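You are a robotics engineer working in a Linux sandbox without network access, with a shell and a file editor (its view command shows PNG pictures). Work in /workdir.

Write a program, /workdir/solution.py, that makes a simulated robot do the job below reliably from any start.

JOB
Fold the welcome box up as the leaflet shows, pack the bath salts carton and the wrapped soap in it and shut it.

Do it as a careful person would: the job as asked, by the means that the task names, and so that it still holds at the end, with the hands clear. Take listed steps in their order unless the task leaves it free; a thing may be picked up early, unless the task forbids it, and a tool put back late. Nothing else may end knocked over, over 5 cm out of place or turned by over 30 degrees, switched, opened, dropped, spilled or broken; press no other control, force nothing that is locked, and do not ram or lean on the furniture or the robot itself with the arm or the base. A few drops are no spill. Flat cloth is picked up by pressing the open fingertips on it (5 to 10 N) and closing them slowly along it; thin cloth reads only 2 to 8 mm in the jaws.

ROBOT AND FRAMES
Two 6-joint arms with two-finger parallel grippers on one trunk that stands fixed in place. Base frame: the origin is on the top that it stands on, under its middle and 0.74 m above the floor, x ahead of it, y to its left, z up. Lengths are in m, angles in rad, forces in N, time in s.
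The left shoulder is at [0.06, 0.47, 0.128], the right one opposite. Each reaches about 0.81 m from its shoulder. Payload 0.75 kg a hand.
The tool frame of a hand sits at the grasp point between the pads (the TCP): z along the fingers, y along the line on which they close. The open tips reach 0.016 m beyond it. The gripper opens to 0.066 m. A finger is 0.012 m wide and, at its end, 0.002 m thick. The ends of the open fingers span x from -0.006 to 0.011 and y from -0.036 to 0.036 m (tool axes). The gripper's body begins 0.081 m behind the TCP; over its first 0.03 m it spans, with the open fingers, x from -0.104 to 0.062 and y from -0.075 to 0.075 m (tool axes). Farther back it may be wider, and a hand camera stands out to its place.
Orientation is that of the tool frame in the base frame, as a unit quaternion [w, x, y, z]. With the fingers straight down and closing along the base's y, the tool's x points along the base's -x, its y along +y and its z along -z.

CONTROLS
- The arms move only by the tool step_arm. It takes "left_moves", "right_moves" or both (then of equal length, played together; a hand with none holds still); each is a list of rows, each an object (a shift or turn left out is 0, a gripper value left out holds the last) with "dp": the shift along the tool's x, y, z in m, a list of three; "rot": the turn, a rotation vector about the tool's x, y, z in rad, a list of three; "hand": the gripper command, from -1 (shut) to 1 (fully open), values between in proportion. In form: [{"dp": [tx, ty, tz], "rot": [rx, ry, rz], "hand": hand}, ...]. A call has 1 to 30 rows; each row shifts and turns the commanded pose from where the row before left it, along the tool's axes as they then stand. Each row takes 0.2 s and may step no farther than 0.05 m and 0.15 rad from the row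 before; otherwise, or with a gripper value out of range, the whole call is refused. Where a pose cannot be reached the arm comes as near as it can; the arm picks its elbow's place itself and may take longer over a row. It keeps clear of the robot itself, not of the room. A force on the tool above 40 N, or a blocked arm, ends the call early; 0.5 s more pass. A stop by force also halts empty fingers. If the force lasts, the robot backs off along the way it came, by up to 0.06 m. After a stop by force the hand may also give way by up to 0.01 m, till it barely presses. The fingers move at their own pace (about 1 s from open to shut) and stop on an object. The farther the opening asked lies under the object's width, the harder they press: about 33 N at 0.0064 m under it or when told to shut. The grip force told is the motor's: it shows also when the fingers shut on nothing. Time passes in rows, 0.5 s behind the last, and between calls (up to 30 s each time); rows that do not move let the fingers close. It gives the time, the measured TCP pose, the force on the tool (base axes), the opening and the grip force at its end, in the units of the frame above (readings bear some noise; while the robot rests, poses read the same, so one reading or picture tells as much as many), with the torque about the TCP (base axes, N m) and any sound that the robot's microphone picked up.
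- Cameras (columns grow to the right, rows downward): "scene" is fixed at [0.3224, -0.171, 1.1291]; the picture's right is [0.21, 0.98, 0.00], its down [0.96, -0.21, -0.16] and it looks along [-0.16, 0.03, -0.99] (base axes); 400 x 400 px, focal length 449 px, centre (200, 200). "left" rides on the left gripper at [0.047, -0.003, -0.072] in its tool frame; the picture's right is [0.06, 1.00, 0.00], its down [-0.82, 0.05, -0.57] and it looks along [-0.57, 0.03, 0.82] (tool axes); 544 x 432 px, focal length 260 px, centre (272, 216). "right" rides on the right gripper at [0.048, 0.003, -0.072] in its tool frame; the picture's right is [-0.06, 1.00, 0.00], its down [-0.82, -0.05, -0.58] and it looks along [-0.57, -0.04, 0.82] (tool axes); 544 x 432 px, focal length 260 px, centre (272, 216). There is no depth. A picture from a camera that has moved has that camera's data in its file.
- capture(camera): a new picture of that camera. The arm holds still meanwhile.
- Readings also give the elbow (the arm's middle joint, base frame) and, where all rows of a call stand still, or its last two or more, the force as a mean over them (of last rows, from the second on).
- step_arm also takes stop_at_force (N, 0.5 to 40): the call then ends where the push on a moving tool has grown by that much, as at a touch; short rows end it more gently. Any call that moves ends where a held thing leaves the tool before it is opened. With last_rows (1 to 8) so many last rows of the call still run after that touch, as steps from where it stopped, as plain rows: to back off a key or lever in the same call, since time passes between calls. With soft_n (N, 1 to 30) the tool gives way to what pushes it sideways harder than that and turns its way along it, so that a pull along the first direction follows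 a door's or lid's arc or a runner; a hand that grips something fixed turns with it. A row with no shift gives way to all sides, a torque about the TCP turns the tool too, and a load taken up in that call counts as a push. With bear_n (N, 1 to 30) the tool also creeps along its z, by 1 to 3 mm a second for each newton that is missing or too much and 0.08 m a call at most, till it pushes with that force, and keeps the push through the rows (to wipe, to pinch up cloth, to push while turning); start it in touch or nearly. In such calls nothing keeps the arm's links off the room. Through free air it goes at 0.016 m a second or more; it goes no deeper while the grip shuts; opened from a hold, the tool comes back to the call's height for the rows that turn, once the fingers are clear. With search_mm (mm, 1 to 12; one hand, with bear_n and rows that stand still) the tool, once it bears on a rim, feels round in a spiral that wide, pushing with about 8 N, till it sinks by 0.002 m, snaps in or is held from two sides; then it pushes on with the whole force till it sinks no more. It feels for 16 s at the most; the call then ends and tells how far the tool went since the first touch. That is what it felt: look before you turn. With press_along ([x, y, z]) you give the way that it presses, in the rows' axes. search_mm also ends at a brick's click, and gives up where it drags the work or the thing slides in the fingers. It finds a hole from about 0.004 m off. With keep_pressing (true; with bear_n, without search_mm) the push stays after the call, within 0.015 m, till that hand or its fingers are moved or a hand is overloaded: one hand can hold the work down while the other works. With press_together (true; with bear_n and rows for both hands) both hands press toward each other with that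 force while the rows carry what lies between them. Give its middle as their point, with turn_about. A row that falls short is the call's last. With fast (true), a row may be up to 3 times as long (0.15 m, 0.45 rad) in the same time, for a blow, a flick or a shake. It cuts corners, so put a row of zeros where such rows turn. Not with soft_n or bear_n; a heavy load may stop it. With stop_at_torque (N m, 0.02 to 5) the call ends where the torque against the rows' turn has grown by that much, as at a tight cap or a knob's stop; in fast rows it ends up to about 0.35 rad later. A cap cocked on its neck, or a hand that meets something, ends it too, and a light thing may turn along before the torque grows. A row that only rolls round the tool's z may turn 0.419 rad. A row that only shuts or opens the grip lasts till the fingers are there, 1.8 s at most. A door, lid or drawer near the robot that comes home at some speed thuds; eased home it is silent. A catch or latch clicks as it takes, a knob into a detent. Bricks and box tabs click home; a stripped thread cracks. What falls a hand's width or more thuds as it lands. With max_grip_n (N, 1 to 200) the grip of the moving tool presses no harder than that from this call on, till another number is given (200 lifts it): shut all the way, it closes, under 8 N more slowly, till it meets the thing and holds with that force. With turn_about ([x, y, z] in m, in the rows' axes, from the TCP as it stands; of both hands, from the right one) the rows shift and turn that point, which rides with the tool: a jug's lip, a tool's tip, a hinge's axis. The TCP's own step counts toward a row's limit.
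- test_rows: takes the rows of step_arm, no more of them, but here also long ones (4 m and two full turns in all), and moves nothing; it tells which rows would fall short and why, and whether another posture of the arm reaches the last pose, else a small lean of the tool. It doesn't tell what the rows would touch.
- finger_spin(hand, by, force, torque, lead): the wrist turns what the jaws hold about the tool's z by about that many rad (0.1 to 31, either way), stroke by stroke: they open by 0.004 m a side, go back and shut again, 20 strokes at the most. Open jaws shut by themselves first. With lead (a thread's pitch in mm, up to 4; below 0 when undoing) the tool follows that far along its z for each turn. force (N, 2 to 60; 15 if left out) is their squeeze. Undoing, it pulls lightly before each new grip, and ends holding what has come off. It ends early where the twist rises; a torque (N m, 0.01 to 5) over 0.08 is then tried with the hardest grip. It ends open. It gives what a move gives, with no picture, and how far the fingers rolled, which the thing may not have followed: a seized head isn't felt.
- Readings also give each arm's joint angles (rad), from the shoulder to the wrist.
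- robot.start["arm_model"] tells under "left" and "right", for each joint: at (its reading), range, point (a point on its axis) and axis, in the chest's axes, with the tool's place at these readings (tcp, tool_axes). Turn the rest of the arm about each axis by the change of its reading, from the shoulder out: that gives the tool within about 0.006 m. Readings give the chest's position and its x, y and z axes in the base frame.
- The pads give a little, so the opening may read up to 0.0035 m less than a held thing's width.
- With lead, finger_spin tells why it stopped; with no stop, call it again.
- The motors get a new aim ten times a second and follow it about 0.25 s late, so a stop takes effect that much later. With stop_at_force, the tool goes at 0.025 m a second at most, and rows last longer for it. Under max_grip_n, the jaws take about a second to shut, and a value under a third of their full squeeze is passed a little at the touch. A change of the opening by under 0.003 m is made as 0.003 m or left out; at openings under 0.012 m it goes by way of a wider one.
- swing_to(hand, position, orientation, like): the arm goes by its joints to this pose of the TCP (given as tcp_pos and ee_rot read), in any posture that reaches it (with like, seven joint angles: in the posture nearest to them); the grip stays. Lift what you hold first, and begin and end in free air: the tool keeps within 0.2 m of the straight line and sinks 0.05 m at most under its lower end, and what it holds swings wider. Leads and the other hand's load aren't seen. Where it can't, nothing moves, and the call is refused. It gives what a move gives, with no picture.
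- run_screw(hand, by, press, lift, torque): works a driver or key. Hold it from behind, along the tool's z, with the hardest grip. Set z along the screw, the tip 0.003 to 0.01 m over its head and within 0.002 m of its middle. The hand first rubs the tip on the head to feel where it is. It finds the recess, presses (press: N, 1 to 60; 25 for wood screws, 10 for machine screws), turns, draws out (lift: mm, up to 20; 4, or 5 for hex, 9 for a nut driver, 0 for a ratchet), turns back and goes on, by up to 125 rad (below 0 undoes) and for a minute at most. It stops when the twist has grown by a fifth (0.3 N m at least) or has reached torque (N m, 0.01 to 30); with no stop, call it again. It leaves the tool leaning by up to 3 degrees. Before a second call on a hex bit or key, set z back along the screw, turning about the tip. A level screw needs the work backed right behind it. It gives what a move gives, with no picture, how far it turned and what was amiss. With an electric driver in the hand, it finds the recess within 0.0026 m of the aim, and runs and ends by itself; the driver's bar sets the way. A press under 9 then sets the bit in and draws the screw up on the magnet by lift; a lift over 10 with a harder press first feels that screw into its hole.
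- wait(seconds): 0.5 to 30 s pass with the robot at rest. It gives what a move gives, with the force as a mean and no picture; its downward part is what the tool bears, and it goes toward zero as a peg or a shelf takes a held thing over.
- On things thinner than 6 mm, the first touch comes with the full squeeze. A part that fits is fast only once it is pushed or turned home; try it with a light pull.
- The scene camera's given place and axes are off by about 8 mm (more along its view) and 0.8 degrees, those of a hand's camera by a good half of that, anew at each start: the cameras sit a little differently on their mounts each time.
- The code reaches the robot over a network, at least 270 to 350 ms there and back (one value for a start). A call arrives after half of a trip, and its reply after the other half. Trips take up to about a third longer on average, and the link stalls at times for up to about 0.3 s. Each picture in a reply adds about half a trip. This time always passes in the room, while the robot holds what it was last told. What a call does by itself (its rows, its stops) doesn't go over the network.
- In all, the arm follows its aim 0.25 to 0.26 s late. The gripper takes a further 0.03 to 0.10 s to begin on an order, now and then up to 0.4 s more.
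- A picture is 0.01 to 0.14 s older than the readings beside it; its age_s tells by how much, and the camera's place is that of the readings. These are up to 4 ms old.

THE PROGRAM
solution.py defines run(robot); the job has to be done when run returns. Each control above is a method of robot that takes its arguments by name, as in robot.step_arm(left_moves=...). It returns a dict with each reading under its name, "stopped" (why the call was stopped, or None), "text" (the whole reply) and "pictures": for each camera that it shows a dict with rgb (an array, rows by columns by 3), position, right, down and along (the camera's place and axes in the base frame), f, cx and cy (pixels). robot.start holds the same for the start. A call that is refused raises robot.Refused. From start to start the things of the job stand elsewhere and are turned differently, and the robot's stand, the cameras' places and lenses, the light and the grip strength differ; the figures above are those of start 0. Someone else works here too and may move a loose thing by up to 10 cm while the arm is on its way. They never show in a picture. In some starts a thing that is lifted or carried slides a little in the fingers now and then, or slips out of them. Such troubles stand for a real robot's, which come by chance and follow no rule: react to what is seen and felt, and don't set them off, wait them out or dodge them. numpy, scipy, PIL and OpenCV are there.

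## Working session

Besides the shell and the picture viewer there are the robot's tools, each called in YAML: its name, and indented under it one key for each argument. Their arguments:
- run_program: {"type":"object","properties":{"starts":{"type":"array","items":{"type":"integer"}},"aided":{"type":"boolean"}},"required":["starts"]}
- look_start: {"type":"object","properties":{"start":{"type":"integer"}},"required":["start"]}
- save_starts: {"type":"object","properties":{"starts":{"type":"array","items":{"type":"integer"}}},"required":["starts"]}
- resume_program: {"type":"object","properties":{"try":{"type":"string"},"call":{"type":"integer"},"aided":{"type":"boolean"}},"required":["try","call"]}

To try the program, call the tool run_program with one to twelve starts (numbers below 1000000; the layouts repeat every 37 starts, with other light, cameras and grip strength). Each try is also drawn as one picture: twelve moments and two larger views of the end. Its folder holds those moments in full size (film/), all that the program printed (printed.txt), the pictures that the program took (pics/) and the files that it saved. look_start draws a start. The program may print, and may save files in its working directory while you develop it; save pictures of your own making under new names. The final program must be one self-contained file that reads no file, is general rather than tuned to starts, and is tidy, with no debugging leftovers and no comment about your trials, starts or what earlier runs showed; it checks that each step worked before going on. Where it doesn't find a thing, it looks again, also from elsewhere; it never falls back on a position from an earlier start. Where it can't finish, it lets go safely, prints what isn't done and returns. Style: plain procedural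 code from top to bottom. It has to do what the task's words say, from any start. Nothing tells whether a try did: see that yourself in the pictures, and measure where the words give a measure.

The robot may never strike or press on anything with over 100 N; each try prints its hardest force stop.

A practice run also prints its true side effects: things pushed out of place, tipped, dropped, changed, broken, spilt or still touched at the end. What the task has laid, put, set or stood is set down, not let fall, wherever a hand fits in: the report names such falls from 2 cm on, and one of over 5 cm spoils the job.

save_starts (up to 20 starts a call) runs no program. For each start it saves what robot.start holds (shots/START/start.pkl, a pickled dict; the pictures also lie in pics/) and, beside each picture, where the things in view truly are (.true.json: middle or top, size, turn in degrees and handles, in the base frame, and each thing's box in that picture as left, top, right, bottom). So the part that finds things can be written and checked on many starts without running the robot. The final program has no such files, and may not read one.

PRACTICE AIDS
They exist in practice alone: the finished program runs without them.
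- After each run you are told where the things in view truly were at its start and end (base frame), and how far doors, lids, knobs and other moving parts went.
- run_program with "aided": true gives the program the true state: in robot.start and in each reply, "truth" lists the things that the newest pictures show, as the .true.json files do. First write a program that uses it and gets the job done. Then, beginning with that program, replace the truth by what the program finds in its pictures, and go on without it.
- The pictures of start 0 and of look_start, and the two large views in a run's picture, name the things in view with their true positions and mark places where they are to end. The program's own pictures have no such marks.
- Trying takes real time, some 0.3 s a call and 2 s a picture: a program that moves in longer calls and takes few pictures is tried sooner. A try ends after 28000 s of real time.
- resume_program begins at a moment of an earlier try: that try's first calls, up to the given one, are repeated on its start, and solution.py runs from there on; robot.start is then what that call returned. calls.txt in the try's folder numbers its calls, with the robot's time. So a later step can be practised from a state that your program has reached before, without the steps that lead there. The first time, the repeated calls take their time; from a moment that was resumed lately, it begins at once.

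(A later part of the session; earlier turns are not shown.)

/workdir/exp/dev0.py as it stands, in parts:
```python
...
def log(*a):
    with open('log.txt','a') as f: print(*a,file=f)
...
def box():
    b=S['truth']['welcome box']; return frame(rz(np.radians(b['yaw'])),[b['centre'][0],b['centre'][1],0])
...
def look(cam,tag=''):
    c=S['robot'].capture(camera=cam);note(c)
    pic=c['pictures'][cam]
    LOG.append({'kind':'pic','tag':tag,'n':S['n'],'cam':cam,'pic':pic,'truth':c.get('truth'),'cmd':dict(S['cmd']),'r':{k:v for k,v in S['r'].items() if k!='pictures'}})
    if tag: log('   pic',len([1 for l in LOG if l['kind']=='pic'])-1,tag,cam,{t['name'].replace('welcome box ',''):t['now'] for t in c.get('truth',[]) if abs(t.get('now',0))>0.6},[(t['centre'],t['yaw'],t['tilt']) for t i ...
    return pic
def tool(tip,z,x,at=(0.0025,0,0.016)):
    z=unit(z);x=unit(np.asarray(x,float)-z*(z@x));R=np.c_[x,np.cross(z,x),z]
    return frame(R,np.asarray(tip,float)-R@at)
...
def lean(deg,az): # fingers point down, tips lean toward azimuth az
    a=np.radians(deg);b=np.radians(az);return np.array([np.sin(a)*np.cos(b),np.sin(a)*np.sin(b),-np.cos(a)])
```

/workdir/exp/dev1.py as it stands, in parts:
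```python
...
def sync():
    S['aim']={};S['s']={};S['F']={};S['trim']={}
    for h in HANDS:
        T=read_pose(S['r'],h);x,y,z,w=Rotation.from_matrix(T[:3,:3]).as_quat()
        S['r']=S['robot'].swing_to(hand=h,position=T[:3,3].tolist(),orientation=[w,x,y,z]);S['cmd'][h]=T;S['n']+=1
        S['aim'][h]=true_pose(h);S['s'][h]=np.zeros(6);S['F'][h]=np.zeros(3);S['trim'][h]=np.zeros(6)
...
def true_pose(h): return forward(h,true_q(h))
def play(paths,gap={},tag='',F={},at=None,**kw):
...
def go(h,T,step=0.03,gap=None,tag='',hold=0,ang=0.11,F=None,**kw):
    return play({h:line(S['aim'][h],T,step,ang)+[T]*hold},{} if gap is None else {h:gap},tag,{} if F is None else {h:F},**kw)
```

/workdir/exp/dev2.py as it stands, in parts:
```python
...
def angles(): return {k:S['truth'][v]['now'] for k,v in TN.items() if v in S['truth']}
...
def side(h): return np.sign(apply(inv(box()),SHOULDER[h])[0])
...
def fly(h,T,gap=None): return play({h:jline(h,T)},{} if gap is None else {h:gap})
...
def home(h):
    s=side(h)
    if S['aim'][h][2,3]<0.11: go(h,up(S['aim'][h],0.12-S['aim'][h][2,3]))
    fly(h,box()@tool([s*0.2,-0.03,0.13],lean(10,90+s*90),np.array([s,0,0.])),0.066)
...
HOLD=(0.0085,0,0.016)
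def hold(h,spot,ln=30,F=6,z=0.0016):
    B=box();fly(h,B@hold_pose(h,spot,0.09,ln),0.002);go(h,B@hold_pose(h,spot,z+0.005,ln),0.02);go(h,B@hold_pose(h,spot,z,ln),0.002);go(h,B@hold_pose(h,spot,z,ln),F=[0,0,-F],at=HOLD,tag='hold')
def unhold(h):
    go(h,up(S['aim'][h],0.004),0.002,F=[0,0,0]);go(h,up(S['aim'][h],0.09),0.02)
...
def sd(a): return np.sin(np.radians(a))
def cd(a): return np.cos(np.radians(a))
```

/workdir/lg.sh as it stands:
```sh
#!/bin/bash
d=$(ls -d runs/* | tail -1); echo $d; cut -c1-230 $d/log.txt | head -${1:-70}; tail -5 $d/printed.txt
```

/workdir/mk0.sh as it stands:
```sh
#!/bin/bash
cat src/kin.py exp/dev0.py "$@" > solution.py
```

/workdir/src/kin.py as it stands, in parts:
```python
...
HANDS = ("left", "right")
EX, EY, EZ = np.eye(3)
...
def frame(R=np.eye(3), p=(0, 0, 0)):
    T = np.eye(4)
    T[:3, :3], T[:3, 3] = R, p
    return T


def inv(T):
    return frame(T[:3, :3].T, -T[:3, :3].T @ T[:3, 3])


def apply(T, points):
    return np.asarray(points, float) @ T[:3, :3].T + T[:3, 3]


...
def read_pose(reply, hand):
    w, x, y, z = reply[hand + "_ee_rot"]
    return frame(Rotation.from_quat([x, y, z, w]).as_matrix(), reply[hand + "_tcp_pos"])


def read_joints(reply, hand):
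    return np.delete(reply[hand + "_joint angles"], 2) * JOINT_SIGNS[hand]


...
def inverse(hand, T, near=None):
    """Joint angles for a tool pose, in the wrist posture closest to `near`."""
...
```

```bash
cd /workdir && cat exp/e7.py exp/e8.py; cut -c1-170 runs/011_start12/log.txt | head -30; echo; cut -c1-170 runs/012_start12/log.txt | head -44
```

```text
def peel(h,pivot,out,xdir,width,name,grip,press=6,tilts=(10,20,32,45),ang=0.04):
    look(h);B=box();out=np.array(out,float)
    y=np.cross(-EZ,xdir);s=np.sign(y@out)   # outer finger is at s*y
    def P(tilt,z,half=0.033):
        a=np.radians(tilt);zz=-EZ*np.cos(a)+out*np.sin(a)
        return B@tool([pivot[0],pivot[1],z],zz,np.array(xdir,float),at=(0.0025,-s*half,0.016))
    at=(0.0025,-s*0.033,0.016)
    go(h,P(-1.5,0.04),gap=0.066,at=at);go(h,P(-1.5,0.006),0.01,at=at);go(h,P(-1.5,0.0016),0.002,tag=name,at=at)
    go(h,P(-1.2,0.0016),F=[0,0,-press],at=at);half=width/2;at=(0.0025,-s*half,0.016)
    go(h,P(-1.2,0.0016,half),gap=0.045,hold=6,tag='shut',at=at,max_grip_n=grip)
    go(h,P(1,0.0016,half),ang=0.004,at=at)
    for t in tilts:
        go(h,P(t,0.0016,half),ang=ang,tag='roll%d'%t,at=at);look(h,'roll%d'%t)
        if S['r'][h+'_finger_gap']<0.05: break
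    go(h,P(t,0.0016),gap=0.066,hold=3,F=[0,0,0],at=at);go(h,P(t,0.06),0.01);go(h,P(0,0.09));look(h,'off')
def main(robot):
    sync()
    peel('right',[-0.1405,0],[-1,0,0],[0,1,0],0.062,'Linner',3)
    peel('right',[-0.079,-0.08],[-1,0,0],[0,1,0],0.057,'LFear',3)
    peel('right',[-0.04,-0.052],[0,-1,0],[-1,0,0],0.061,'front',4)
    peel('right',[-0.079,0.08],[-1,0,0],[0,1,0],0.057,'LBear',5,tilts=[45],ang=0.1)
    peel('right',[-0.04,-0.052],[0,-1,0],[-1,0,0],0.061,'front',6,tilts=[45],ang=0.1)
def peel(h,pivot,out,xdir,width,name,squeeze,press=8,tilts=(3,7,12,18,24,30),ang=0.04,yaw=0):
    look(h);B=box();out=rz(np.radians(yaw))@np.array(out,float);xdir=rz(np.radians(yaw))@xdir
    y=np.cross(-EZ,xdir);s=np.sign(y@out)   # outer finger is at s*y
    def P(tilt,z,half=0.033):
        a=np.radians(tilt);zz=-EZ*np.cos(a)+out*np.sin(a)
        return B@tool(np.array([pivot[0],pivot[1],z])-0.002*out,zz,np.array(xdir,float),at=(0.0025,-s*(half+0.002),0.016))
    at=(0.0025,-s*0.033,0.016)
    go(h,P(-1.5,0.05),gap=0.066,at=at);go(h,P(-1.5,0.006),0.01,at=at);go(h,P(-1.5,0.0016),0.002,at=at)
    go(h,P(-1.5,0.0016),F=[0,0,-press],at=at);half=width/2;at=(0.0025,-s*half,0.016)
    go(h,P(-1.5,0.0016,half),gap=width-squeeze+0.0008,hold=3,at=at);t0=-1.5;rec=[]
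    for t in (-1.5,)+tuple(tilts):
        if t>t0: play({h:[P(a,0.0016,half) for a in np.linspace(t0,t,int(np.radians(t-t0)/ang)+2)[1:]]},at=at)
        t0=t;look(h);r=S['r'];T=inv(B)@true_pose(h)
        rec.append('%.1f:%.1f(g%.1f %.1fN z%.0f)'%(np.degrees(np.arcsin(T[:3,2]@out)),S['truth'][name]['now'],r[h+'_finger_gap']*1000,r[h+'_grasp_force'],r[h+'_contact_force'][2]))
        if t>0 and S['truth'][name]['now']<0.3*t: break
    go(h,P(t,0.0016),gap=0.066,hold=3,F=[0,0,0],at=at);go(h,P(t,0.06),0.01);go(h,P(0,0.09));look(h)
    log(name,'sq',squeeze,'ang',ang,'yaw',yaw,'press',press,*rec,'-> set',S['truth'][name]['now']);return S['truth'][name]['now']>1.5
def main(robot):
    sync()
    V=[dict(squeeze=0.002),dict(squeeze=0.001),dict(squeeze=0.002,ang=0.01),dict(squeeze=0.002,tilts=[30],ang=0.12),dict(squeeze=0.001,yaw=15),dict(squeeze=0.003,press=16)];k=0
    for h,s,n in (('right',-1,'left'),('left',1,'right')):
        for a in [([s*0.080,-0.08],[s,0,0],[0,1,0],0.0554,n+' front ear'),([s*0.080,0.08],[s,0,0],[0,1,0],0.0554,n+' back ear'),([s*0.04,-0.053],[0,-1,0],[s,0,0],0.0598,'front wall')][:3 if s<0 else 2]:
            for i in range(4):
                k+=1
                if peel(h,*a,**V[(k-1)%6]): break
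        go(h,tool([0.3,s*0.35,0.15],[0,0,-1],[-1,0,0]))
5 Linner r tip [-141.2    1.1    1.9] err [-0.7  1.1  0.3] 0.1deg F [-2. -0.  5.] gap 65.8 0.1
7 shut r tip [-141.3    0.8    1.6] err [-0.8  0.8  0. ] 0.6deg F [-4.  2. 14.] gap 60.7 2.6
9 roll10 r tip [-142.     0.9    1.7] err [-1.5  0.9  0.1] 0.2deg F [-5.  3. 15.] gap 58.4 9.4
   pic 1 roll10 right {'left inner wall': 7.7, 'left wall top': 5.4} [([0.216, 0.034, 0.001], 98.0, 0)]
10 roll20 r tip [-141.9    1.8    1.4] err [-1.6  0.8 -0.2] 0.3deg F [-4.  2. 13.] gap 57.7 2.4
   pic 2 roll20 right {'left inner wall': 13.0, 'left wall top': 10.4} [([0.216, 0.034, 0.001], 98.0, 0)]
11 roll32 r tip [-142.1    1.7    1.2] err [-1.8  0.8 -0.4] 0.2deg F [-4.  3. 12.] gap 57.5 1.6
   pic 3 roll32 right {'left inner wall': 22.0, 'left wall top': 13.7} [([0.215, 0.034, 0.001], 98.0, 0)]
12 roll45 r tip [-141.3    1.2   -3.5] err [-0.8  1.2 -5.1] 0.5deg F [-2.  1.  4.] gap 43.9 0.1
   pic 4 roll45 right {'left wall top': -0.9, 'left inner wall': 14.9} [([0.215, 0.035, 0.001], 98.0, 0)]
   pic 5 off right {'left inner wall': 14.8} [([0.216, 0.04, 0.001], 98.0, 0)]
18 LFear r tip [-79.9 -78.7   1.9] err [-0.9  1.3  0.3] 0.2deg F [-1.  0.  5.] gap 65.8 0.0
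20 shut r tip [-79.9 -78.4   1.6] err [-0.9  1.6  0. ] 0.5deg F [-3.  3. 11.] gap 55.0 5.4
22 roll10 r tip [-77.1 -78.    1. ] err [ 1.9  2.  -0.6] 0.2deg F [0. 1. 7.] gap 43.9 0.3
   pic 7 roll10 right {'left inner wall': 14.8} [([0.216, 0.037, 0.001], 98.0, 0)]
   pic 8 off right {'left inner wall': 14.8} [([0.217, 0.039, 0.001], 98.0, 0)]
28 front r tip [-39.7 -50.4   1.9] err [0.3 1.6 0.3] 0.4deg F [-0. -0.  6.] gap 65.8 0.1
30 shut r tip [-39.9 -51.4   1.7] err [0.1 0.6 0.1] 0.3deg F [ 5. -3.  9.] gap 59.8 5.1
32 roll10 r tip [-39.6 -46.5   0.7] err [ 0.4  5.5 -0.9] 0.7deg F [ 2. -0.  7.] gap 45.5 0.4
   pic 10 roll10 right {'left inner wall': 14.8} [([0.218, 0.04, 0.001], 98.0, 0)]
   pic 11 off right {'left inner wall': 14.8} [([0.216, 0.038, 0.001], 98.0, 0)]
38 LBear r tip [-79.   81.3   2. ] err [-0.   1.3  0.4] 0.2deg F [-2.  0.  6.] gap 65.8 0.1
40 shut r tip [-78.6  81.5   1.8] err [0.4 1.5 0.2] 0.3deg F [-2.  1. 14.] gap 54.3 6.4
42 roll45 r tip [-77.5  81.8  -1.1] err [ 1.5  1.8 -2.7] 0.8deg F [-1.  1.  6.] gap 44.9 0.0
   pic 13 roll45 right {'left inner wall': 14.8} [([0.216, 0.035, 0.001], 98.0, 0)]
   pic 14 off right {'left inner wall': 14.8} [([0.217, 0.038, 0.001], 98.0, 0)]
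48 front r tip [-39.7 -51.9   2.4] err [0.3 0.1 0.8] 0.1deg F [ 1. -0.  1.] gap 65.8 0.1
50 shut r tip [-40.  -51.8   1.5] err [-0.   0.2 -0.1] 0.2deg F [ 5. -4.  7.] gap 60.5 5.0
52 roll45 r tip [-39.6 -46.5  -2.1] err [ 0.4  5.5 -3.7] 0.8deg F [1. 1. 8.] gap 46.0 0.0
   pic 16 roll45 right {'left inner wall': 14.8} [([0.217, 0.038, 0.001], 98.0, 0)]

left front ear sq 0.002 ang 0.04 yaw 0 press 8 -1.2:0.8(g55.4 4.3N z16) 3.3:5.8(g55.2 4.0N z16) 7.5:10.2(g55.2 4.2N z16) 12.4:15.7(g55.0 3.3N z16) 18.2:22.1(g54.7 2.4N z1
left back ear sq 0.001 ang 0.04 yaw 0 press 8 -1.4:0.5(g54.3 0.0N z18) 3.4:1.3(g54.1 0.0N z17) 7.3:1.3(g53.8 0.1N z18) -> set 1.3
left back ear sq 0.002 ang 0.01 yaw 0 press 8 -0.9:1.3(g54.1 0.1N z18) 3.3:1.3(g53.6 0.2N z17) 7.3:1.3(g53.6 0.1N z17) -> set 1.3
left back ear sq 0.002 ang 0.12 yaw 0 press 8 -1.0:1.9(g54.3 0.1N z17) 30.2:11.3(g53.1 0.0N z14) -> set 11.3
front wall sq 0.001 ang 0.04 yaw 15 press 8 -1.4:0.1(g61.9 5.5N z10) 2.9:0.5(g59.6 0.0N z11) -> set 0.5
front wall sq 0.003 ang 0.04 yaw 0 press 16 -1.4:0.8(g59.3 4.7N z20) 2.8:5.4(g59.3 3.8N z18) 6.6:9.7(g59.1 3.6N z19) 12.0:15.1(g59.1 3.8N z17) 17.8:21.3(g58.9 2.5N z18) 2
right front ear sq 0.002 ang 0.04 yaw 0 press 8 -0.8:1.2(g56.4 7.8N z20) 3.6:6.2(g56.4 7.9N z18) 7.7:10.8(g56.1 7.6N z18) 12.4:16.3(g55.9 6.5N z18) 18.6:23.0(g55.7 5.9N z
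right back ear sq 0.001 ang 0.04 yaw 0 press 8 -0.5:1.5(g56.6 4.6N z22) 3.3:6.0(g56.6 3.9N z20) 7.9:10.9(g56.4 3.1N z21) 12.6:16.4(g56.1 3.4N z20) 18.6:23.0(g55.9 1.6N z1
```

```bash
cd /workdir && cut -c150-330 runs/012_start12/log.txt; cat > exp/e11.py <<'EOF'
def trial(h,pivot,out,xdir,width,t0,squeeze,press,tilts,step):
    B=box();out=np.array(out,float)
    y=np.cross(-EZ,xdir);s=np.sign(y@out)
    def P(tilt,z,half=0.033):
        a=np.radians(tilt);zz=-EZ*np.cos(a)+out*np.sin(a)
        return B@tool(np.array([pivot[0],pivot[1],z])-0.002*out,zz,np.array(xdir,float),at=(0.0025,-s*(half+0.002),0.016))
    half=width/2;at=(0.0025,-s*half,0.016)
    go(h,P(t0,0.012),0.015,at=at,gap=0.066,hold=2);go(h,P(t0,0.0016),0.002,at=at)
    r=go(h,P(t0,0.0016),F=[0,0,-press],at=at);T=inv(B)@true_pose(h);o='%s sq %.1f F %d: tilt %.1f %.1f yaw %.1f Fz %.0f'%(h[0],squeeze*1000,press,np.degrees(T[:3,2]@out),np.degrees(T[0,2]),np.degrees(T[1,0]),r[h+'_contact_force'][2])
    r=go(h,P(t0,0.0016,half),gap=width-squeeze+0.0008,hold=3,at=at);o+=' | %.1f %.1fN'%(r[h+'_finger_gap']*1000,r[h+'_grasp_force'])
    for t in tilts:
        r=play({h:[P(a,0.0016,half) for a in np.linspace(t0,t,int((t-t0)/step)+2)[1:]]},at=at);t0=t;look(h);o+=' | %.1f %.1fN %.0f'%(r[h+'_finger_gap']*1000,r[h+'_grasp_force'],angles()['front'])
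        if angles()['front']<2: break
    log(o)
    go(h,P(t,0.01,half),0.003,gap=0.066,hold=2,F=[0,0,0],at=at);go(h,P(0,0.03),0.01);look(h)
def main(robot):
    sync()
    home('left');home('right')
    for h in HANDS:
        s=side(h)
        fly(h,box()@tool([s*0.04,-0.08,0.05],-EZ,s*EX))
        for press in (7,16):
            for sq in (0.003,0.005):
                for tilts,step in (((3,6,9,12,15,18),2.5),((18,),7)):
                    trial(h,[s*0.04,-0.0535],[0,-1,0],[s,0,0],0.0598,-1.3,sq,press,tilts,step)
        home(h)
EOF
./mk0.sh src/model.py exp/dev1.py exp/dev2.py exp/e11.py
```

```text
.2:22.1(g54.7 2.4N z15) 24.3:28.6(g54.3 1.2N z14) 30.4:35.2(g54.1 0.7N z14) -> set 12.8




1.3(g58.9 2.5N z18) 23.7:27.4(g58.4 1.7N z19) 29.4:9.7(g56.1 0.0N z17) -> set 9.7
8.6:23.0(g55.7 5.9N z18) 24.5:29.5(g55.2 4.8N z16) 30.7:36.5(g54.7 2.6N z16) -> set 13.3
.6:23.0(g55.9 1.6N z19) 24.7:29.8(g55.4 1.0N z18) 30.5:36.4(g55.0 0.0N z18) -> set 13.4
```

run_program:
  starts: [12]
  aided: true

```text
start 12: the program ran to its end; ended at 125 s after 91 calls; force stops 1, the hardest at 40 N; side effects: none; picture: runs/016_start12/film.png
truly, at the start (base frame, m): welcome box middle [0.215, 0.034, 0.001], turned 98.0 degrees; bath salts carton middle [0.115, -0.314, 0.009], turned -32.0 degrees; welcome box inside top [0.212, 0.034, 0.002], turned 98.0 degrees; wrapped soap middle [0.015, -0.176, 0.009], turned -127.0 degrees; welcome box left inner wall middle [0.24, -0.14, 0.001], turned to 0.0 degrees (shut 90.0, open 0.0); welcome box left wall top middle [0.236, -0.11, 0.001], turned to 0.0 degrees (shut 90.0, open 0.0); welcome box left outer wall middle [0.231, -0.079, 0.001], turned to -0.0 degrees (shut 90.0, open 0.0); welcome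 box right inner wall middle [0.191, 0.208, 0.001], turned to 0.0 degrees (shut 90.0, open 0.0); welcome box left front ear middle [0.313, -0.061, 0.001], turned to -0.0 degrees (shut 90.0, open 0.0); welcome box right front ear middle [0.283, 0.153, 0.001], turned to -0.0 degrees (shut 90.0, open 0.0); welcome box left back ear middle [0.148, -0.084, 0.001], turned to 0.0 degrees (shut 90.0, open 0.0); welcome box right wall top middle [0.195, 0.178, 0.001], turned to 0.0 degrees (shut 90.0, open 0.0)
truly, at the end (base frame, m): welcome box middle [0.203, 0.047, 0.001], turned 100.0 degrees; bath salts carton middle [0.115, -0.314, 0.009], turned -32.0 degrees; welcome box inside top [0.199, 0.047, 0.002], turned 100.0 degrees; wrapped soap middle [0.015, -0.176, 0.009], turned -127.0 degrees; welcome box front wall middle [0.285, 0.062, 0.003], turned to 4.2 degrees (shut 90.0, open 0.0); welcome box right front ear middle [0.265, 0.168, 0.003], turned to 0.1 degrees (shut 90.0, open 0.0); welcome box right outer wall middle [0.182, 0.16, 0.001], turned to 0.1 degrees (shut 90.0, open 0.0); welcome box right wall top middle [0.177, 0.19, 0.001], turned to 0.0 degrees (shut 90.0, open 0.0); welcome box left front ear middle [0.303, -0.044, 0.003], turned to 0.2 degrees (shut 90.0, open 0.0); welcome box left inner wall middle [0.234, -0.125, 0.001], turned to 0.0 degrees (shut 90.0, open 0.0); welcome box left wall top middle [0.228, -0.096, 0.001], turned to -0.0 degrees (shut 90.0, open 0.0); welcome box right inner wall middle [0.171, 0.22, 0.001], turned to 0.0 degrees (shut 90.0, open 0.0); welcome box left outer wall middle [0.223, -0.065, 0.001], turned to 0.0 degrees (shut 90.0, open 0.0); welcome box back wall middle [0.119, 0.032, 0.001], turned to -0.1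 degrees (shut 90.0, open 0.0); welcome box right back ear middle [0.102, 0.139, 0.001], turned to 0.0 degrees (shut 90.0, open 0.0); welcome box left back ear middle [0.14, -0.074, 0.001], turned to 0.1 degrees (shut 90.0, open 0.0)
truly, parts that move: welcome box left inner wall turns from 90 (shut) to 0 (open) degrees: 0 at the start, 0 to 0 on the way, 0 at the end; welcome box left wall top turns from 90 (shut) to 0 (open) degrees: 0 at the start, -0.1 to 0 on the way, -0 at the end; welcome box left outer wall turns from 90 (shut) to 0 (open) degrees: -0 at the start, -0 to 0.1 on the way, 0 at the end; welcome box right inner wall turns from 90 (shut) to 0 (open) degrees: 0 at the start, 0 to 0 on the way, 0 at the end; welcome box left front ear turns from 90 (shut) to 0 (open) degrees: -0 at the start, -0 to 0.2 on the way, 0.2 at the end; welcome box right front ear turns from 90 (shut) to 0 (open) degrees: -0 at the start, -0 to 0.1 on the way, 0.1 at the end; welcome box left back ear turns from 90 (shut) to 0 (open) degrees: 0 at the start, 0 to 0.1 on the way, 0.1 at the end; welcome box right wall top turns from 90 (shut) to 0 (open) degrees: 0 at the start, 0 to 0 on the way, 0 at the end
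```

```bash
cd /workdir && ./lg.sh
```

```text
runs/016_start12
l sq 3.0 F 7: tilt -1.3 0.0 yaw -0.1 Fz 18 | 59.1 3.4N | 58.0 0.0N 1
l sq 3.0 F 7: tilt -1.4 -0.0 yaw -0.0 Fz 14 | 58.7 2.2N | 57.5 0.0N 0
l sq 5.0 F 7: tilt -1.6 0.1 yaw -0.0 Fz 17 | 57.5 6.0N | 57.5 6.1N 5 | 57.5 5.4N 8 | 57.3 5.5N 11 | 55.2 0.1N 0
l sq 5.0 F 7: tilt -1.6 0.1 yaw 0.1 Fz 18 | 58.4 7.4N | 55.7 0.0N 0
l sq 3.0 F 16: tilt -1.7 0.2 yaw -0.2 Fz 28 | 57.7 0.2N | 57.5 0.2N 0
l sq 3.0 F 16: tilt -1.8 0.1 yaw -0.2 Fz 30 | 59.1 3.4N | 57.0 0.1N 0
l sq 5.0 F 16: tilt -1.7 -0.0 yaw -0.0 Fz 29 | 58.0 6.4N | 58.0 6.1N 5 | 58.0 6.1N 8 | 57.7 5.6N 11 | 57.7 4.6N 14 | 57.5 4.3N 17 | 57.5 4.6N 20
66   ! ['stopped in row 2 (left hand): the force on the tool passed its limit at 40 N (the readings are from after the stop); the commanded pose is now the measured one']
ABORT
69  see 24 abort front=4 [0.203, 0.047, 0.001] 100.0 0
```

```bash
cd /workdir && cat > exp/e12.py <<'EOF'
def trial(kind,ln,push,step):
    h,o='left','right';look(h);B=box()
    z=lean(ln,180)
    if kind=='back': x=EY;gap=0.066;at=(0.0025,-0.035,0.016)   # leading finger's outer face
    if kind=='pad': x=EY;gap=0.066;at=(0.0025,0.033,0.016)
    if kind=='shut': x=EY;gap=0.0;at=(0.0025,-0.002,0.016)
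    if kind=='side': x=EX;gap=0.0;at=(-0.0035,0,0.016)
    z0={'pad':0.002,'shut':0.004,'side':0.012,'back':0}[kind]*max(0,sd(ln))
    def P(t,dx=0,dz=0): return B@tool([0.0857+0.1176*cd(t)+dx,0,z0+0.1176*sd(t)+dz],z,x,at=at)
    go(h,P(0,0.004,0.03),0.015,gap=gap,hold=3);go(h,P(0,0.003,0.005),0.01);go(h,P(0,0.003),0.002,at=at)
    hold(o,[-0.13,0],30,5)
    r=go(h,P(0,0.003),F=[0,0,-2],at=at);out='%s ln %d push %.0f step %.1f:'%(kind,ln,push*1000,step)
    def rep(r): return ' %s F%s'%((apply(inv(B)@true_pose(h),at)*1000).round(1)[::2],(B[:3,:3].T@r[h+'_contact_force']).round(0)[::2])
    out+=rep(r)
    r=go(o,frame(p=B[:3,0]*(0.003+push))@S['aim'][o],0.002,at=HOLD);out+=rep(r);t0=0
    for t in (4,14):
        r=play({h:[P(a,0.003) for a in np.linspace(t0,t,int((t-t0)/step)+2)[1:]]},F={h:-B[:3,0]*1},at=at);t0=t;look(h);out+=' | %.0f'%angles()['outer+']
        if t==4: out+=rep(r)
    log(out)
    go(h,P(14,0.02),0.005,F=[0,0,0]);unhold(o)
def main(robot):
    sync()
    home('left');home('right')
    fly('left',box()@tool([0.21,0,0.06],-EZ,EY))
    for kind,ln in (('pad',5),('pad',20),('shut',0),('shut',15),('side',-5),('side',4)):
        for push,step in ((0.004,1),(0.008,1)):
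            trial(kind,ln,push,step)
EOF
sed -i "s/,at=HOLD,tag='hold')/,at=HOLD)/" exp/dev2.py; ./mk0.sh src/model.py exp/dev1.py exp/dev2.py exp/e12.py
```

```text
(no output)
```

run_program:
  starts: [12]
  aided: true

```text
start 12: the program ran to its end; ended at 323 s after 209 calls; force stops 0; side effects: none; picture: runs/017_start12/film.png
truly, at the start (base frame, m): welcome box middle [0.215, 0.034, 0.001], turned 98.0 degrees; bath salts carton middle [0.115, -0.314, 0.009], turned -32.0 degrees; welcome box inside top [0.212, 0.034, 0.002], turned 98.0 degrees; wrapped soap middle [0.015, -0.176, 0.009], turned -127.0 degrees; welcome box left inner wall middle [0.24, -0.14, 0.001], turned to 0.0 degrees (shut 90.0, open 0.0); welcome box left wall top middle [0.236, -0.11, 0.001], turned to 0.0 degrees (shut 90.0, open 0.0); welcome box left outer wall middle [0.231, -0.079, 0.001], turned to -0.0 degrees (shut 90.0, open 0.0); welcome box right inner wall middle [0.191, 0.208, 0.001], turned to 0.0 degrees (shut 90.0, open 0.0); welcome box left front ear middle [0.313, -0.061, 0.001], turned to -0.0 degrees (shut 90.0, open 0.0); welcome box right front ear middle [0.283, 0.153, 0.001], turned to -0.0 degrees (shut 90.0, open 0.0); welcome box left back ear middle [0.148, -0.084, 0.001], turned to 0.0 degrees (shut 90.0, open 0.0); welcome box right wall top middle [0.195, 0.178, 0.001], turned to 0.0 degrees (shut 90.0, open 0.0)
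truly, at the end (base frame, m): welcome box middle [0.219, 0.105, 0.001], turned 99.0 degrees; bath salts carton middle [0.115, -0.314, 0.009], turned -32.0 degrees; welcome box inside top [0.215, 0.104, 0.002], turned 99.0 degrees; wrapped soap middle [0.015, -0.176, 0.009], turned -127.0 degrees; welcome box right inner wall middle [0.191, 0.278, 0.002], turned to 0.6 degrees (shut 90.0, open 0.0); welcome box right wall top middle [0.196, 0.248, 0.002], turned to 0.7 degrees (shut 90.0, open 0.0); welcome box left outer wall middle [0.238, -0.008, 0.001], turned to -0.0 degrees (shut 90.0, open 0.0); welcome box left wall top middle [0.242, -0.039, 0.001], turned to 1.1 degrees (shut 90.0, open 0.0); welcome box right outer wall middle [0.201, 0.218, 0.001], turned to 0.5 degrees (shut 90.0, open 0.0); welcome box left inner wall middle [0.247, -0.069, 0.002], turned to -0.0 degrees (shut 90.0, open 0.0); welcome box left back ear middle [0.155, -0.015, 0.002], turned to 1.2 degrees (shut 90.0, open 0.0); welcome box left front ear middle [0.318, 0.011, 0.002], turned to 1.2 degrees (shut 90.0, open 0.0); welcome box right back ear middle [0.12, 0.198, 0.001], turned to 0.0 degrees (shut 90.0, open 0.0); welcome box right front ear middle [0.284, 0.225, 0.001], turned to -0.0 degrees (shut 90.0, open 0.0); welcome box back wall middle [0.136, 0.091, 0.001], turned to -0.0 degrees (shut 90.0, open 0.0); welcome box front wall middle [0.302, 0.118, 0.001], turned to 0.0 degrees (shut 90.0, open 0.0)
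truly, parts that move: welcome box left inner wall turns from 90 (shut) to 0 (open) degrees: 0 at the start, 0 to 0 on the way, -0 at the end; welcome box left wall top turns from 90 (shut) to 0 (open) degrees: 0 at the start, 0 to 1.1 on the way, 1.1 at the end; welcome box left outer wall turns from 90 (shut) to 0 (open) degrees: -0 at the start, -0.1 to -0 on the way, -0 at the end; welcome box right inner wall turns from 90 (shut) to 0 (open) degrees: 0 at the start, 0 to 9.5 on the way, 0.6 at the end; welcome box left front ear turns from 90 (shut) to 0 (open) degrees: -0 at the start, -0 to 1.4 on the way, 1.2 at the end; welcome box right front ear turns from 90 (shut) to 0 (open) degrees: -0 at the start, -0 to -0 on the way, -0 at the end; welcome box left back ear turns from 90 (shut) to 0 (open) degrees: 0 at the start, 0 to 1.4 on the way, 1.2 at the end; welcome box right wall top turns from 90 (shut) to 0 (open) degrees: 0 at the start, -0.2 to 9.7 on the way, 0.7 at the end
```

```bash
cd /workdir && ./lg.sh
```

```text
runs/017_start12
pad ln 5 push 4 step 1.0: [208.9  -0.2] F[ 3. 18.] [208.9  -0.3] F[ 3. 19.] | 2 [209.6   6.7] F[ 4. -2.] | 0
pad ln 5 push 8 step 1.0: [208.   -0.3] F[ 1. 16.] [207.9  -0.2] F[ 2. 16.] | 1 [205.8   8.3] F[-1. -2.] | 1
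pad ln 20 push 4 step 1.0: [208.    0.1] F[ 7. 23.] [208.1   0. ] F[ 7. 23.] | 3 [209.1   7.2] F[ 3. -2.] | 6
pad ln 20 push 8 step 1.0: [208.3   0. ] F[ 6. 19.] [208.3   0. ] F[ 6. 18.] | 1 [209.5   7.9] F[ 6. -2.] | 6
shut ln 0 push 4 step 1.0: [208.1  -0.6] F[ 3. 16.] [208.   -0.5] F[ 1. 15.] | 0 [205.9   8.1] F[-0. -3.] | 0
shut ln 0 push 8 step 1.0: [208.8  -0.5] F[ 3. 19.] [208.8  -0.5] F[ 3. 18.] | -0 [208.7   7.7] F[ 4. -1.] | 5
shut ln 15 push 4 step 1.0: [208.1   0. ] F[ 6. 18.] [208.1   0. ] F[ 4. 18.] | 1 [205.5  10.6] F[ 0. -2.] | 1
shut ln 15 push 8 step 1.0: [207.9   0.1] F[ 3. 18.] [207.9   0.1] F[ 4. 16.] | 2 [208.9   8. ] F[4. 1.] | 7
side ln -5 push 4 step 1.0: [208.5  -0.5] F[ 1. 18.] [208.5  -0.5] F[ 3. 16.] | 2 [208.6   7.1] F[ 3. -2.] | 0
side ln -5 push 8 step 1.0: [208.2  -0.5] F[ 1. 16.] [208.1  -0.5] F[ 1. 17.] | 2 [208.6   7.4] F[ 3. -3.] | 6
side ln 4 push 4 step 1.0: [208.7   0.2] F[ 2. 18.] [208.7   0.2] F[ 2. 17.] | -0 [205.9   9.4] F[-0. -2.] | -0
side ln 4 push 8 step 1.0: [208.6   0.2] F[ 2. 17.] [208.6   0.1] F[ 3. 17.] | 0 [205.2   9.6] F[ 0. -2.] | 0
```

```bash
cd /workdir && cat > exp/e12.py <<'EOF'
def trial(h,o,name,c,out,L,ln,push,step,top,Fin=1):
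    look(h);B=box();out=np.array(out,float);c=np.array(c,float)
    z=-EZ*cd(ln)-out*sd(ln);x=np.cross(EZ,out);gap=0.03;at=(0.0025,0.0147,0.016)
    z0=0.002*sd(ln)
    def P(t,dx=0,dz=0): return B@tool(c+out*(L*cd(t)+dx)+EZ*(z0+L*sd(t)+dz),z,x,at=at)
    go(h,P(0,0.002,0.005),0.01,gap=gap);go(h,P(0,0.002),0.002,at=at)
    r=go(h,P(0,0.002),F=[0,0,-1],at=at);txt='%s ln %d push %.0f step %.1f:'%(name,ln,push*1000,step)
    def rep(r):
        p=apply(inv(B)@true_pose(h),at)-c;F=B[:3,:3].T@r[h+'_contact_force'];return ' (%.1f %.1f F %.0f %.0f)'%((p@out-L)*1000,p[2]*1000,F@out,F[2])
    H=S['aim'][o]
    r=go(o,frame(p=B[:3,:3]@out*(0.003+push))@H,0.002,at=HOLD);txt+=rep(r);t0=0
    for t in (top/3,top):
        r=play({h:[P(a,0.002) for a in np.linspace(t0,t,int((t-t0)/step)+2)[1:]]},F={h:-B[:3,:3]@out*Fin},at=at);t0=t;look(h);txt+=' | %.0f'%angles()[name]+rep(r)
    log(txt)
    go(h,P(top,0.02),0.005,F=[0,0,0]);look(h);go(o,frame(p=B[:3,3]-box()[:3,3]-B[:3,:3]@out*0.002)@S['aim'][o],0.002,at=HOLD)
def main(robot):
    sync()
    home('left');home('right')
    fly('left',box()@tool([0.21,0,0.06],lean(20,180),EY))
    for ln in (20,30,40):
        hold('right',[-0.13,0],30,7)
        for push,step,Fin in ((0.005,1,3),(0.008,2,3),(0.008,1,6)):
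            trial('left','right','outer+',[0.0857,0,0],EX,0.1176,ln,push,step,14,Fin)
        unhold('right')
    home('right');home('left')
    fly('left',box()@tool([0.04,-0.12,0.06],lean(20,90),EX))
    for ln in (20,30,40):
        hold('right',[0.01,0.08],40,7)
        for push,step,Fin in ((0.005,1.5,3),(0.008,3,3),(0.008,1.5,6)):
            trial('left','right','front',[0.03,-0.056,0],-EY,0.0568,ln,push,step,19,Fin)
        unhold('right')
EOF
./mk0.sh src/model.py exp/dev1.py exp/dev2.py exp/e12.py
```

```text
(no output)
```

run_program:
  starts: [12]
  aided: true

```text
start 12: the program ran to its end; ended at 373 s after 261 calls; force stops 0; side effects: none; picture: runs/018_start12/film.png
truly, at the start (base frame, m): welcome box middle [0.215, 0.034, 0.001], turned 98.0 degrees; bath salts carton middle [0.115, -0.314, 0.009], turned -32.0 degrees; welcome box inside top [0.212, 0.034, 0.002], turned 98.0 degrees; wrapped soap middle [0.015, -0.176, 0.009], turned -127.0 degrees; welcome box left inner wall middle [0.24, -0.14, 0.001], turned to 0.0 degrees (shut 90.0, open 0.0); welcome box left wall top middle [0.236, -0.11, 0.001], turned to 0.0 degrees (shut 90.0, open 0.0); welcome box left outer wall middle [0.231, -0.079, 0.001], turned to -0.0 degrees (shut 90.0, open 0.0); welcome box right inner wall middle [0.191, 0.208, 0.001], turned to 0.0 degrees (shut 90.0, open 0.0); welcome box left front ear middle [0.313, -0.061, 0.001], turned to -0.0 degrees (shut 90.0, open 0.0); welcome box right front ear middle [0.283, 0.153, 0.001], turned to -0.0 degrees (shut 90.0, open 0.0); welcome box left back ear middle [0.148, -0.084, 0.001], turned to 0.0 degrees (shut 90.0, open 0.0); welcome box right wall top middle [0.195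, 0.178, 0.001], turned to 0.0 degrees (shut 90.0, open 0.0)
truly, at the end (base frame, m): welcome box middle [0.243, 0.042, 0.001], turned 95.0 degrees; bath salts carton middle [0.115, -0.314, 0.009], turned -32.0 degrees; welcome box inside top [0.239, 0.041, 0.002], turned 95.0 degrees; wrapped soap middle [0.015, -0.176, 0.009], turned -127.0 degrees; welcome box front wall middle [0.326, 0.049, 0.001], turned to -0.1 degrees (shut 90.0, open 0.0); welcome box right front ear middle [0.316, 0.156, 0.001], turned to 0.0 degrees (shut 90.0, open 0.0); welcome box back wall middle [0.158, 0.035, 0.001], turned to 0.0 degrees (shut 90.0, open 0.0); welcome box lid middle [0.075, 0.028, 0.001], turned to 0.0 degrees (shut 90.0, open 0.0); welcome box right back ear middle [0.151, 0.142, 0.001], turned to 0.2 degrees (shut 90.0, open 0.0); welcome box left front ear middle [0.334, -0.059, 0.001], turned to 0.9 degrees (shut 90.0, open 0.0); welcome box right outer wall middle [0.233, 0.156, 0.001], turned to -0.0 degrees (shut 90.0, open 0.0); welcome box left back ear middle [0.169, -0.073, 0.001], turned to 1.0 degrees (shut 90.0, open 0.0); welcome box right lid wing middle [0.065, 0.126, 0.001], turned to 0.2 degrees (shut 90.0, open 0.0); welcome box right wall top middle [0.23, 0.186, 0.001], turned to 0.5 degrees (shut 90.0, open 0.0); welcome box left lid wing middle [0.082, -0.071, 0.001], turned to 1.1 degrees (shut 90.0, open 0.0); welcome box left outer wall middle [0.252, -0.072, 0.001], turned to -0.0 degrees (shut 90.0, open 0.0)
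truly, parts that move: welcome box left inner wall turns from 90 (shut) to 0 (open) degrees: 0 at the start, 0 to 0 on the way, -0 at the end; welcome box left wall top turns from 90 (shut) to 0 (open) degrees: 0 at the start, 0 to 1.3 on the way, 1 at the end; welcome box left outer wall turns from 90 (shut) to 0 (open) degrees: -0 at the start, -0.1 to 3.8 on the way, -0 at the end; welcome box right inner wall turns from 90 (shut) to 0 (open) degrees: 0 at the start, 0 to 9.6 on the way, 0.7 at the end; welcome box left front ear turns from 90 (shut) to 0 (open) degrees: -0 at the start, -0 to 3.7 on the way, 0.9 at the end; welcome box right front ear turns from 90 (shut) to 0 (open) degrees: -0 at the start, -0 to 0.1 on the way, 0 at the end; welcome box left back ear turns from 90 (shut) to 0 (open) degrees: 0 at the start, 0 to 3.7 on the way, 1 at the end; welcome box right wall top turns from 90 (shut) to 0 (open) degrees: 0 at the start, 0 to 10 on the way, 0.5 at the end
```

```bash
cd /workdir && ./lg.sh
```

```text
runs/018_start12
outer+ ln 20 push 5 step 1.0: (4.1 0.2 F 5 15) | 0 (-1.4 12.6 F 1 -2) | 0 (-4.9 31.8 F 1 -2)
outer+ ln 20 push 8 step 2.0: (3.6 0.6 F 5 16) | 0 (-1.0 12.4 F -1 -2) | 0 (-4.0 31.1 F 0 -2)
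outer+ ln 20 push 8 step 1.0: (3.5 0.4 F 8 22) | -0 (3.1 9.5 F 12 -1) | 10 (-7.9 33.0 F 0 -2)
outer+ ln 30 push 5 step 1.0: (4.1 0.6 F 9 18) | 4 (2.0 10.7 F 2 -2) | 9 (-3.0 30.4 F 2 -3)
outer+ ln 30 push 8 step 2.0: (3.6 0.6 F 8 16) | 4 (2.0 11.2 F 3 -2) | 10 (-2.8 30.7 F 1 -2)
outer+ ln 30 push 8 step 1.0: (3.6 0.4 F 8 17) | 6 (-1.9 13.3 F -0 -2) | 9 (-6.0 32.5 F 1 -2)
outer+ ln 40 push 5 step 1.0: (3.5 0.6 F 5 13) | 0 (-0.3 12.5 F 0 -2) | 0 (-3.2 31.6 F 1 -1)
outer+ ln 40 push 8 step 2.0: (3.9 0.6 F 7 13) | 4 (-0.8 13.3 F 1 -1) | 7 (-2.9 31.2 F -0 -2)
outer+ ln 40 push 8 step 1.0: (3.7 0.7 F 6 14) | 5 (-3.5 14.2 F -1 -2) | 8 (-5.6 33.4 F 1 -2)
front ln 20 push 5 step 1.5: (1.7 -0.0 F 2 7) | -0 (-10.8 4.2 F 0 -3) | -0 (-13.3 15.1 F 0 -3)
front ln 20 push 8 step 3.0: (1.1 0.0 F 1 7) | -0 (-12.7 3.7 F -0 -2) | -0 (-14.3 14.9 F 1 -3)
front ln 20 push 8 step 1.5: (0.1 -0.1 F -0 6) | -0 (-24.7 3.8 F -0 -2) | -0 (-27.4 14.6 F 1 -3)
front ln 30 push 5 step 1.5: (2.2 0.2 F 2 7) | -0 (-10.7 4.4 F 1 -2) | -0 (-13.5 16.8 F 2 -3)
front ln 30 push 8 step 3.0: (1.8 0.5 F 3 5) | -0 (-12.2 4.0 F 2 -1) | -0 (-14.0 16.2 F 1 -1)
front ln 30 push 8 step 1.5: (0.6 -0.1 F 2 9) | 0 (-0.5 4.5 F 9 -2) | 4 (-1.6 17.5 F 10 -1)
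front ln 40 push 5 step 1.5: (2.6 0.4 F 2 5) | 0 (-10.1 3.8 F 0 -2) | 0 (-14.0 15.3 F 5 -2)
front ln 40 push 8 step 3.0: (2.0 0.2 F -1 6) | 0 (-11.4 4.7 F 4 -1) | 0 (-13.9 14.8 F 5 -3)
front ln 40 push 8 step 1.5: (0.9 0.0 F 2 8) | -0 (-26.5 4.9 F 1 -1) | -0 (-27.0 15.2 F 4 -2)
```

```bash
cd /workdir && cat > exp/e12.py <<'EOF'
def trial(h,o,name,c,out,L,ln,F1,Fz,top,F2,step=1.5):
    look(h);B=box();out=np.array(out,float);c=np.array(c,float)
    z=-EZ*cd(ln)-out*sd(ln);x=np.cross(EZ,out);gap=0.03;at=(0.0025,0.0147,0.016)
    z0=0.002*sd(ln)
    def P(t,dx=0,dz=0): return B@tool(c+out*(L*cd(t)+dx)+EZ*(z0+L*sd(t)+dz),z,x,at=at)
    go(h,P(0,0.005,0.005),0.01,gap=gap);r=go(h,P(0,0.003,-0.0005),0.002,at=at)
    txt='%s ln %d F %d %d %d:'%(name,ln,F1,Fz,F2)
    def rep(r):
        p=apply(inv(B)@true_pose(h),at)-c;F=B[:3,:3].T@r[h+'_contact_force'];return ' (%.1f %.1f F%.0f %.0f)'%((p@out-L)*1000,p[2]*1000,F@out,F[2])
    txt+=rep(r)
    r=go(h,P(0,0,-0.0005),0.0005,F=-B[:3,:3]@out*F1-EZ*Fz,at=at);txt+=rep(r);t0=0
    for t in (top/3,top):
        r=play({h:[P(a) for a in np.linspace(t0,t,int((t-t0)/step)+2)[1:]]},F={h:-B[:3,:3]@out*F2},at=at);t0=t;look(h);txt+=' | %.0f'%angles()[name]+rep(r)
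    log(txt,(apply(inv(B)@box(),c)-c).round(3)*1000)
    go(h,P(top,0.02),0.005,F=[0,0,0])
def main(robot):
    sync()
    home('left');home('right')
    fly('left',box()@tool([0.21,0,0.06],lean(20,180),EY))
    V=((6,1,4),(9,2,6),(12,3,5))
    for ln in (24,30,36):
        hold('right',[-0.13,0],30,9)
        for F1,Fz,F2 in V:
            trial('left','right','outer+',[0.0857,0,0],EX,0.1176,ln,F1,Fz,13,F2)
        unhold('right')
    home('right');home('left')
    fly('left',box()@tool([0.04,-0.12,0.06],lean(20,90),EX))
    for ln in (24,30,36):
        hold('right',[0.02,0.04],45,9)
        for F1,Fz,F2 in V:
            trial('left','right','front',[0.03,-0.056,0],-EY,0.0568,ln,F1,Fz,15,F2)
        unhold('right')
EOF
./mk0.sh src/model.py exp/dev1.py exp/dev2.py exp/e12.py
```

```text
(no output)
```

run_program:
  starts: [12]
  aided: true

```text
start 12: the program ran to its end; ended at 30 s after 16 calls; force stops 1, the hardest at 43 N; side effects: hk gift left side is still touched; picture: runs/019_start12/film.png
truly, at the start (base frame, m): welcome box middle [0.215, 0.034, 0.001], turned 98.0 degrees; bath salts carton middle [0.115, -0.314, 0.009], turned -32.0 degrees; welcome box inside top [0.212, 0.034, 0.002], turned 98.0 degrees; wrapped soap middle [0.015, -0.176, 0.009], turned -127.0 degrees; welcome box left inner wall middle [0.24, -0.14, 0.001], turned to 0.0 degrees (shut 90.0, open 0.0); welcome box left wall top middle [0.236, -0.11, 0.001], turned to 0.0 degrees (shut 90.0, open 0.0); welcome box left outer wall middle [0.231, -0.079, 0.001], turned to -0.0 degrees (shut 90.0, open 0.0); welcome box right inner wall middle [0.191, 0.208, 0.001], turned to 0.0 degrees (shut 90.0, open 0.0); welcome box left front ear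 middle [0.313, -0.061, 0.001], turned to -0.0 degrees (shut 90.0, open 0.0); welcome box right front ear middle [0.283, 0.153, 0.001], turned to -0.0 degrees (shut 90.0, open 0.0); welcome box left back ear middle [0.148, -0.084, 0.001], turned to 0.0 degrees (shut 90.0, open 0.0); welcome box right wall top middle [0.195, 0.178, 0.001], turned to 0.0 degrees (shut 90.0, open 0.0)
truly, at the end (base frame, m): welcome box middle [0.216, 0.035, 0.001], turned 98.0 degrees; bath salts carton middle [0.115, -0.314, 0.009], turned -32.0 degrees; welcome box inside top [0.212, 0.035, 0.002], turned 98.0 degrees; wrapped soap middle [0.015, -0.176, 0.009], turned -127.0 degrees; welcome box left wall top middle [0.236, -0.109, 0.001], turned to 1.2 degrees (shut 90.0, open 0.0); welcome box left outer wall middle [0.232, -0.078, 0.001], turned to -0.0 degrees (shut 90.0, open 0.0); welcome box right inner wall middle [0.191, 0.209, 0.001], turned to 0.0 degrees (shut 90.0, open 0.0); welcome box left inner wall middle [0.24, -0.139, 0.002], turned to -0.0 degrees (shut 90.0, open 0.0); welcome box right wall top middle [0.195, 0.179, 0.001], turned to 0.0 degrees (shut 90.0, open 0.0); welcome box left back ear middle [0.149, -0.083, 0.001], turned to 0.0 degrees (shut 90.0, open 0.0); welcome box right outer wall middle [0.199, 0.149, 0.001], turned to -0.0 degrees (shut 90.0, open 0.0); welcome box left front ear middle [0.313, -0.06, 0.001], turned to 0.0 degrees (shut 90.0, open 0.0); welcome box right front ear middle [0.282, 0.154, 0.001], turned to -0.0 degrees (shut 90.0, open 0.0); welcome box right back ear middle [0.118, 0.13, 0.001], turned to 0.0 degrees (shut 90.0, open 0.0); welcome box back wall middle [0.132, 0.023, 0.001], turned to 0.0 degrees (shut 90.0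, open 0.0); welcome box front wall middle [0.299, 0.047, 0.001], turned to 0.0 degrees (shut 90.0, open 0.0)
truly, parts that move: welcome box left inner wall turns from 90 (shut) to 0 (open) degrees: 0 at the start, 0 to 0 on the way, -0 at the end; welcome box left wall top turns from 90 (shut) to 0 (open) degrees: 0 at the start, 0 to 1.2 on the way, 1.2 at the end; welcome box left outer wall turns from 90 (shut) to 0 (open) degrees: -0 at the start, -0.1 to -0 on the way, -0 at the end; welcome box right inner wall turns from 90 (shut) to 0 (open) degrees: 0 at the start, 0 to 0 on the way, 0 at the end; welcome box left front ear turns from 90 (shut) to 0 (open) degrees: -0 at the start, -0 to -0 on the way, 0 at the end; welcome box right front ear turns from 90 (shut) to 0 (open) degrees: -0 at the start, -0 to -0 on the way, -0 at the end; welcome box left back ear turns from 90 (shut) to 0 (open) degrees: 0 at the start, 0 to 0 on the way, 0 at the end; welcome box right wall top turns from 90 (shut) to 0 (open) degrees: 0 at the start, 0 to 0 on the way, 0 at the end
```

```bash
cd /workdir && ./lg.sh
```

```text
runs/019_start12
12   ! ['stopped in row 2 (left hand): the force on the tool passed its limit at 43 N (the readings are from after the stop); the commanded pose is now the measured one']
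ABORT
15  see 3 abort rim-=1 [0.216, 0.035, 0.001] 98.0 0
```

```bash
cd /workdir && cat > dump.py <<'EOF'
import sys,pickle,glob,numpy as np
exec(open('src/kin.py').read())
np.set_printoptions(precision=2,suppress=True,linewidth=220)
d=sorted(glob.glob('runs/*'))[-1] if sys.argv[1]=='l' else glob.glob('runs/%03d_*'%int(sys.argv[1]))[0]
h=sys.argv[2]
for l in pickle.load(open(d+'/log.pkl','rb')):
    if l['kind']=='move' and h in l['hands'] and int(sys.argv[3])<=l['n']<=int(sys.argv[4]):
        r=l['r'];q=inverse(h,read_pose(r,h),read_joints(r,h));qc=inverse(h,l['cmd'][h],q)
        print(l['n'],'q',q,'cmd-q deg',np.degrees(qc-q),'s',l.get('s',{}).get(h),'dp',(l['cmd'][h][:3,3]-r[h+'_tcp_pos'])*1000,'F',r[h+'_contact_force'],'z',r[h+'_tcp_pos'][2])
EOF
python3 dump.py l left 9 13; python3 dump.py 18 left 10 22
```

```text
10 q [-0.88 -0.2   2.62 -0.61  0.43 -0.61] cmd-q deg [ 0.03 -0.4   0.31 -0.23 -0.49  0.01] s [ 1.  1.  1. -1. -1.  1.] dp [0.63 0.41 0.85] F [0.9, -0.1, 0.6] z 0.0271
11 q [-0.88 -0.19  2.63 -0.63  0.41 -0.59] cmd-q deg [-0.47  0.63  0.1  -0.81 -1.01  0.72] s [-1.  1.  1. -1. -1.  1.] dp [-0.16 -1.66 -2.3 ] F [-4.0, 13.5, 22.6] z 0.0247
12 q [-0.89 -0.19  2.63 -0.61  0.41 -0.61] cmd-q deg [-1.36  1.01 -1.92 -1.37 -1.67  0.78] s None dp [  6.38 -15.79   6.08] F [-0.4, 3.6, 7.0] z 0.0245
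10 q [-0.92 -0.17  2.57 -0.43  0.48 -0.82] cmd-q deg [-0.27 -0.08  0.08 -0.19 -0.43  0.2 ] s [-1.  1.  1. -1. -1.  1.] dp [-0.3  -1.29  0.41] F [0.8, -1.5, 1.0] z 0.0266
11 q [-0.92 -0.16  2.57 -0.45  0.47 -0.79] cmd-q deg [-0.35  0.26  0.28 -0.15 -1.02 -0.07] s [-1.  1.  1. -1. -1.  1.] dp [-0.04 -0.71 -1.68] F [-3.8, 10.2, 22.1] z 0.0236
12 q [-0.92 -0.16  2.57 -0.45  0.46 -0.79] cmd-q deg [-0.33  0.39  0.25 -0.03 -0.79 -0.16] s [-1.  1.  1. -1. -1.  1.] dp [-0.55 -0.12 -2.39] F [-1.4, 7.4, 20.1] z 0.0236
14 q [-0.93 -0.2   2.55 -0.42  0.49 -0.83] cmd-q deg [-0.31 -0.79 -0.78  0.29  0.03 -0.3 ] s [-1. -1. -1.  1.  1. -1.] dp [ 2.79 -5.57  7.5 ] F [-0.4, 0.8, -1.5] z 0.0362
15 q [-0.94 -0.25  2.52 -0.36  0.57 -0.91] cmd-q deg [ 0.12 -0.76 -0.7  -0.58  0.06  0.81] s [-1. -1. -1.  1.  1. -1.] dp [ 2.89 -4.84  7.64] F [-0.4, 0.8, -2.3] z 0.0554
16 q [-0.89 -0.31  2.58 -0.39  0.59 -0.84] cmd-q deg [ 0.19 -0.49 -0.2   0.04  0.46 -0.19] s [ 1. -1.  1. -1.  1.  1.] dp [ 0.7  -0.19  2.83] F [2.5, -2.3, -0.9] z 0.0528
18 q [-0.92 -0.18  2.58 -0.43  0.48 -0.82] cmd-q deg [ 0.01  0.02 -0.52 -0.52 -0.35  0.81] s [-1.    1.    0.41 -1.   -1.    1.  ] dp [ 2.86 -4.14  2.77] F [-1.9, 1.2, 0.5] z 0.0254
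19 q [-0.92 -0.17  2.58 -0.45  0.46 -0.8 ] cmd-q deg [ 0.07  0.5  -0.02 -0.58 -0.31  0.85] s [-1.  1.  1. -1. -1.  1.] dp [ 0.31 -0.49 -1.73] F [-1.2, 6.9, 15.4] z 0.0237
20 q [-0.92 -0.17  2.58 -0.45  0.45 -0.79] cmd-q deg [-0.    0.61 -0.02 -0.24 -0.2   0.51] s [-1.  1.  1. -1. -1.  1.] dp [-0.21  0.16 -2.53] F [-2.5, 8.3, 19.3] z 0.0237
22 q [-0.92 -0.2   2.56 -0.42  0.49 -0.83] cmd-q deg [-0.29 -0.78 -0.8   0.22 -0.09 -0.07] s [-1. -1. -1.  1.  1. -1.] dp [ 3.26 -5.93  7.65] F [0.5, -0.8, -2.4] z 0.036
```

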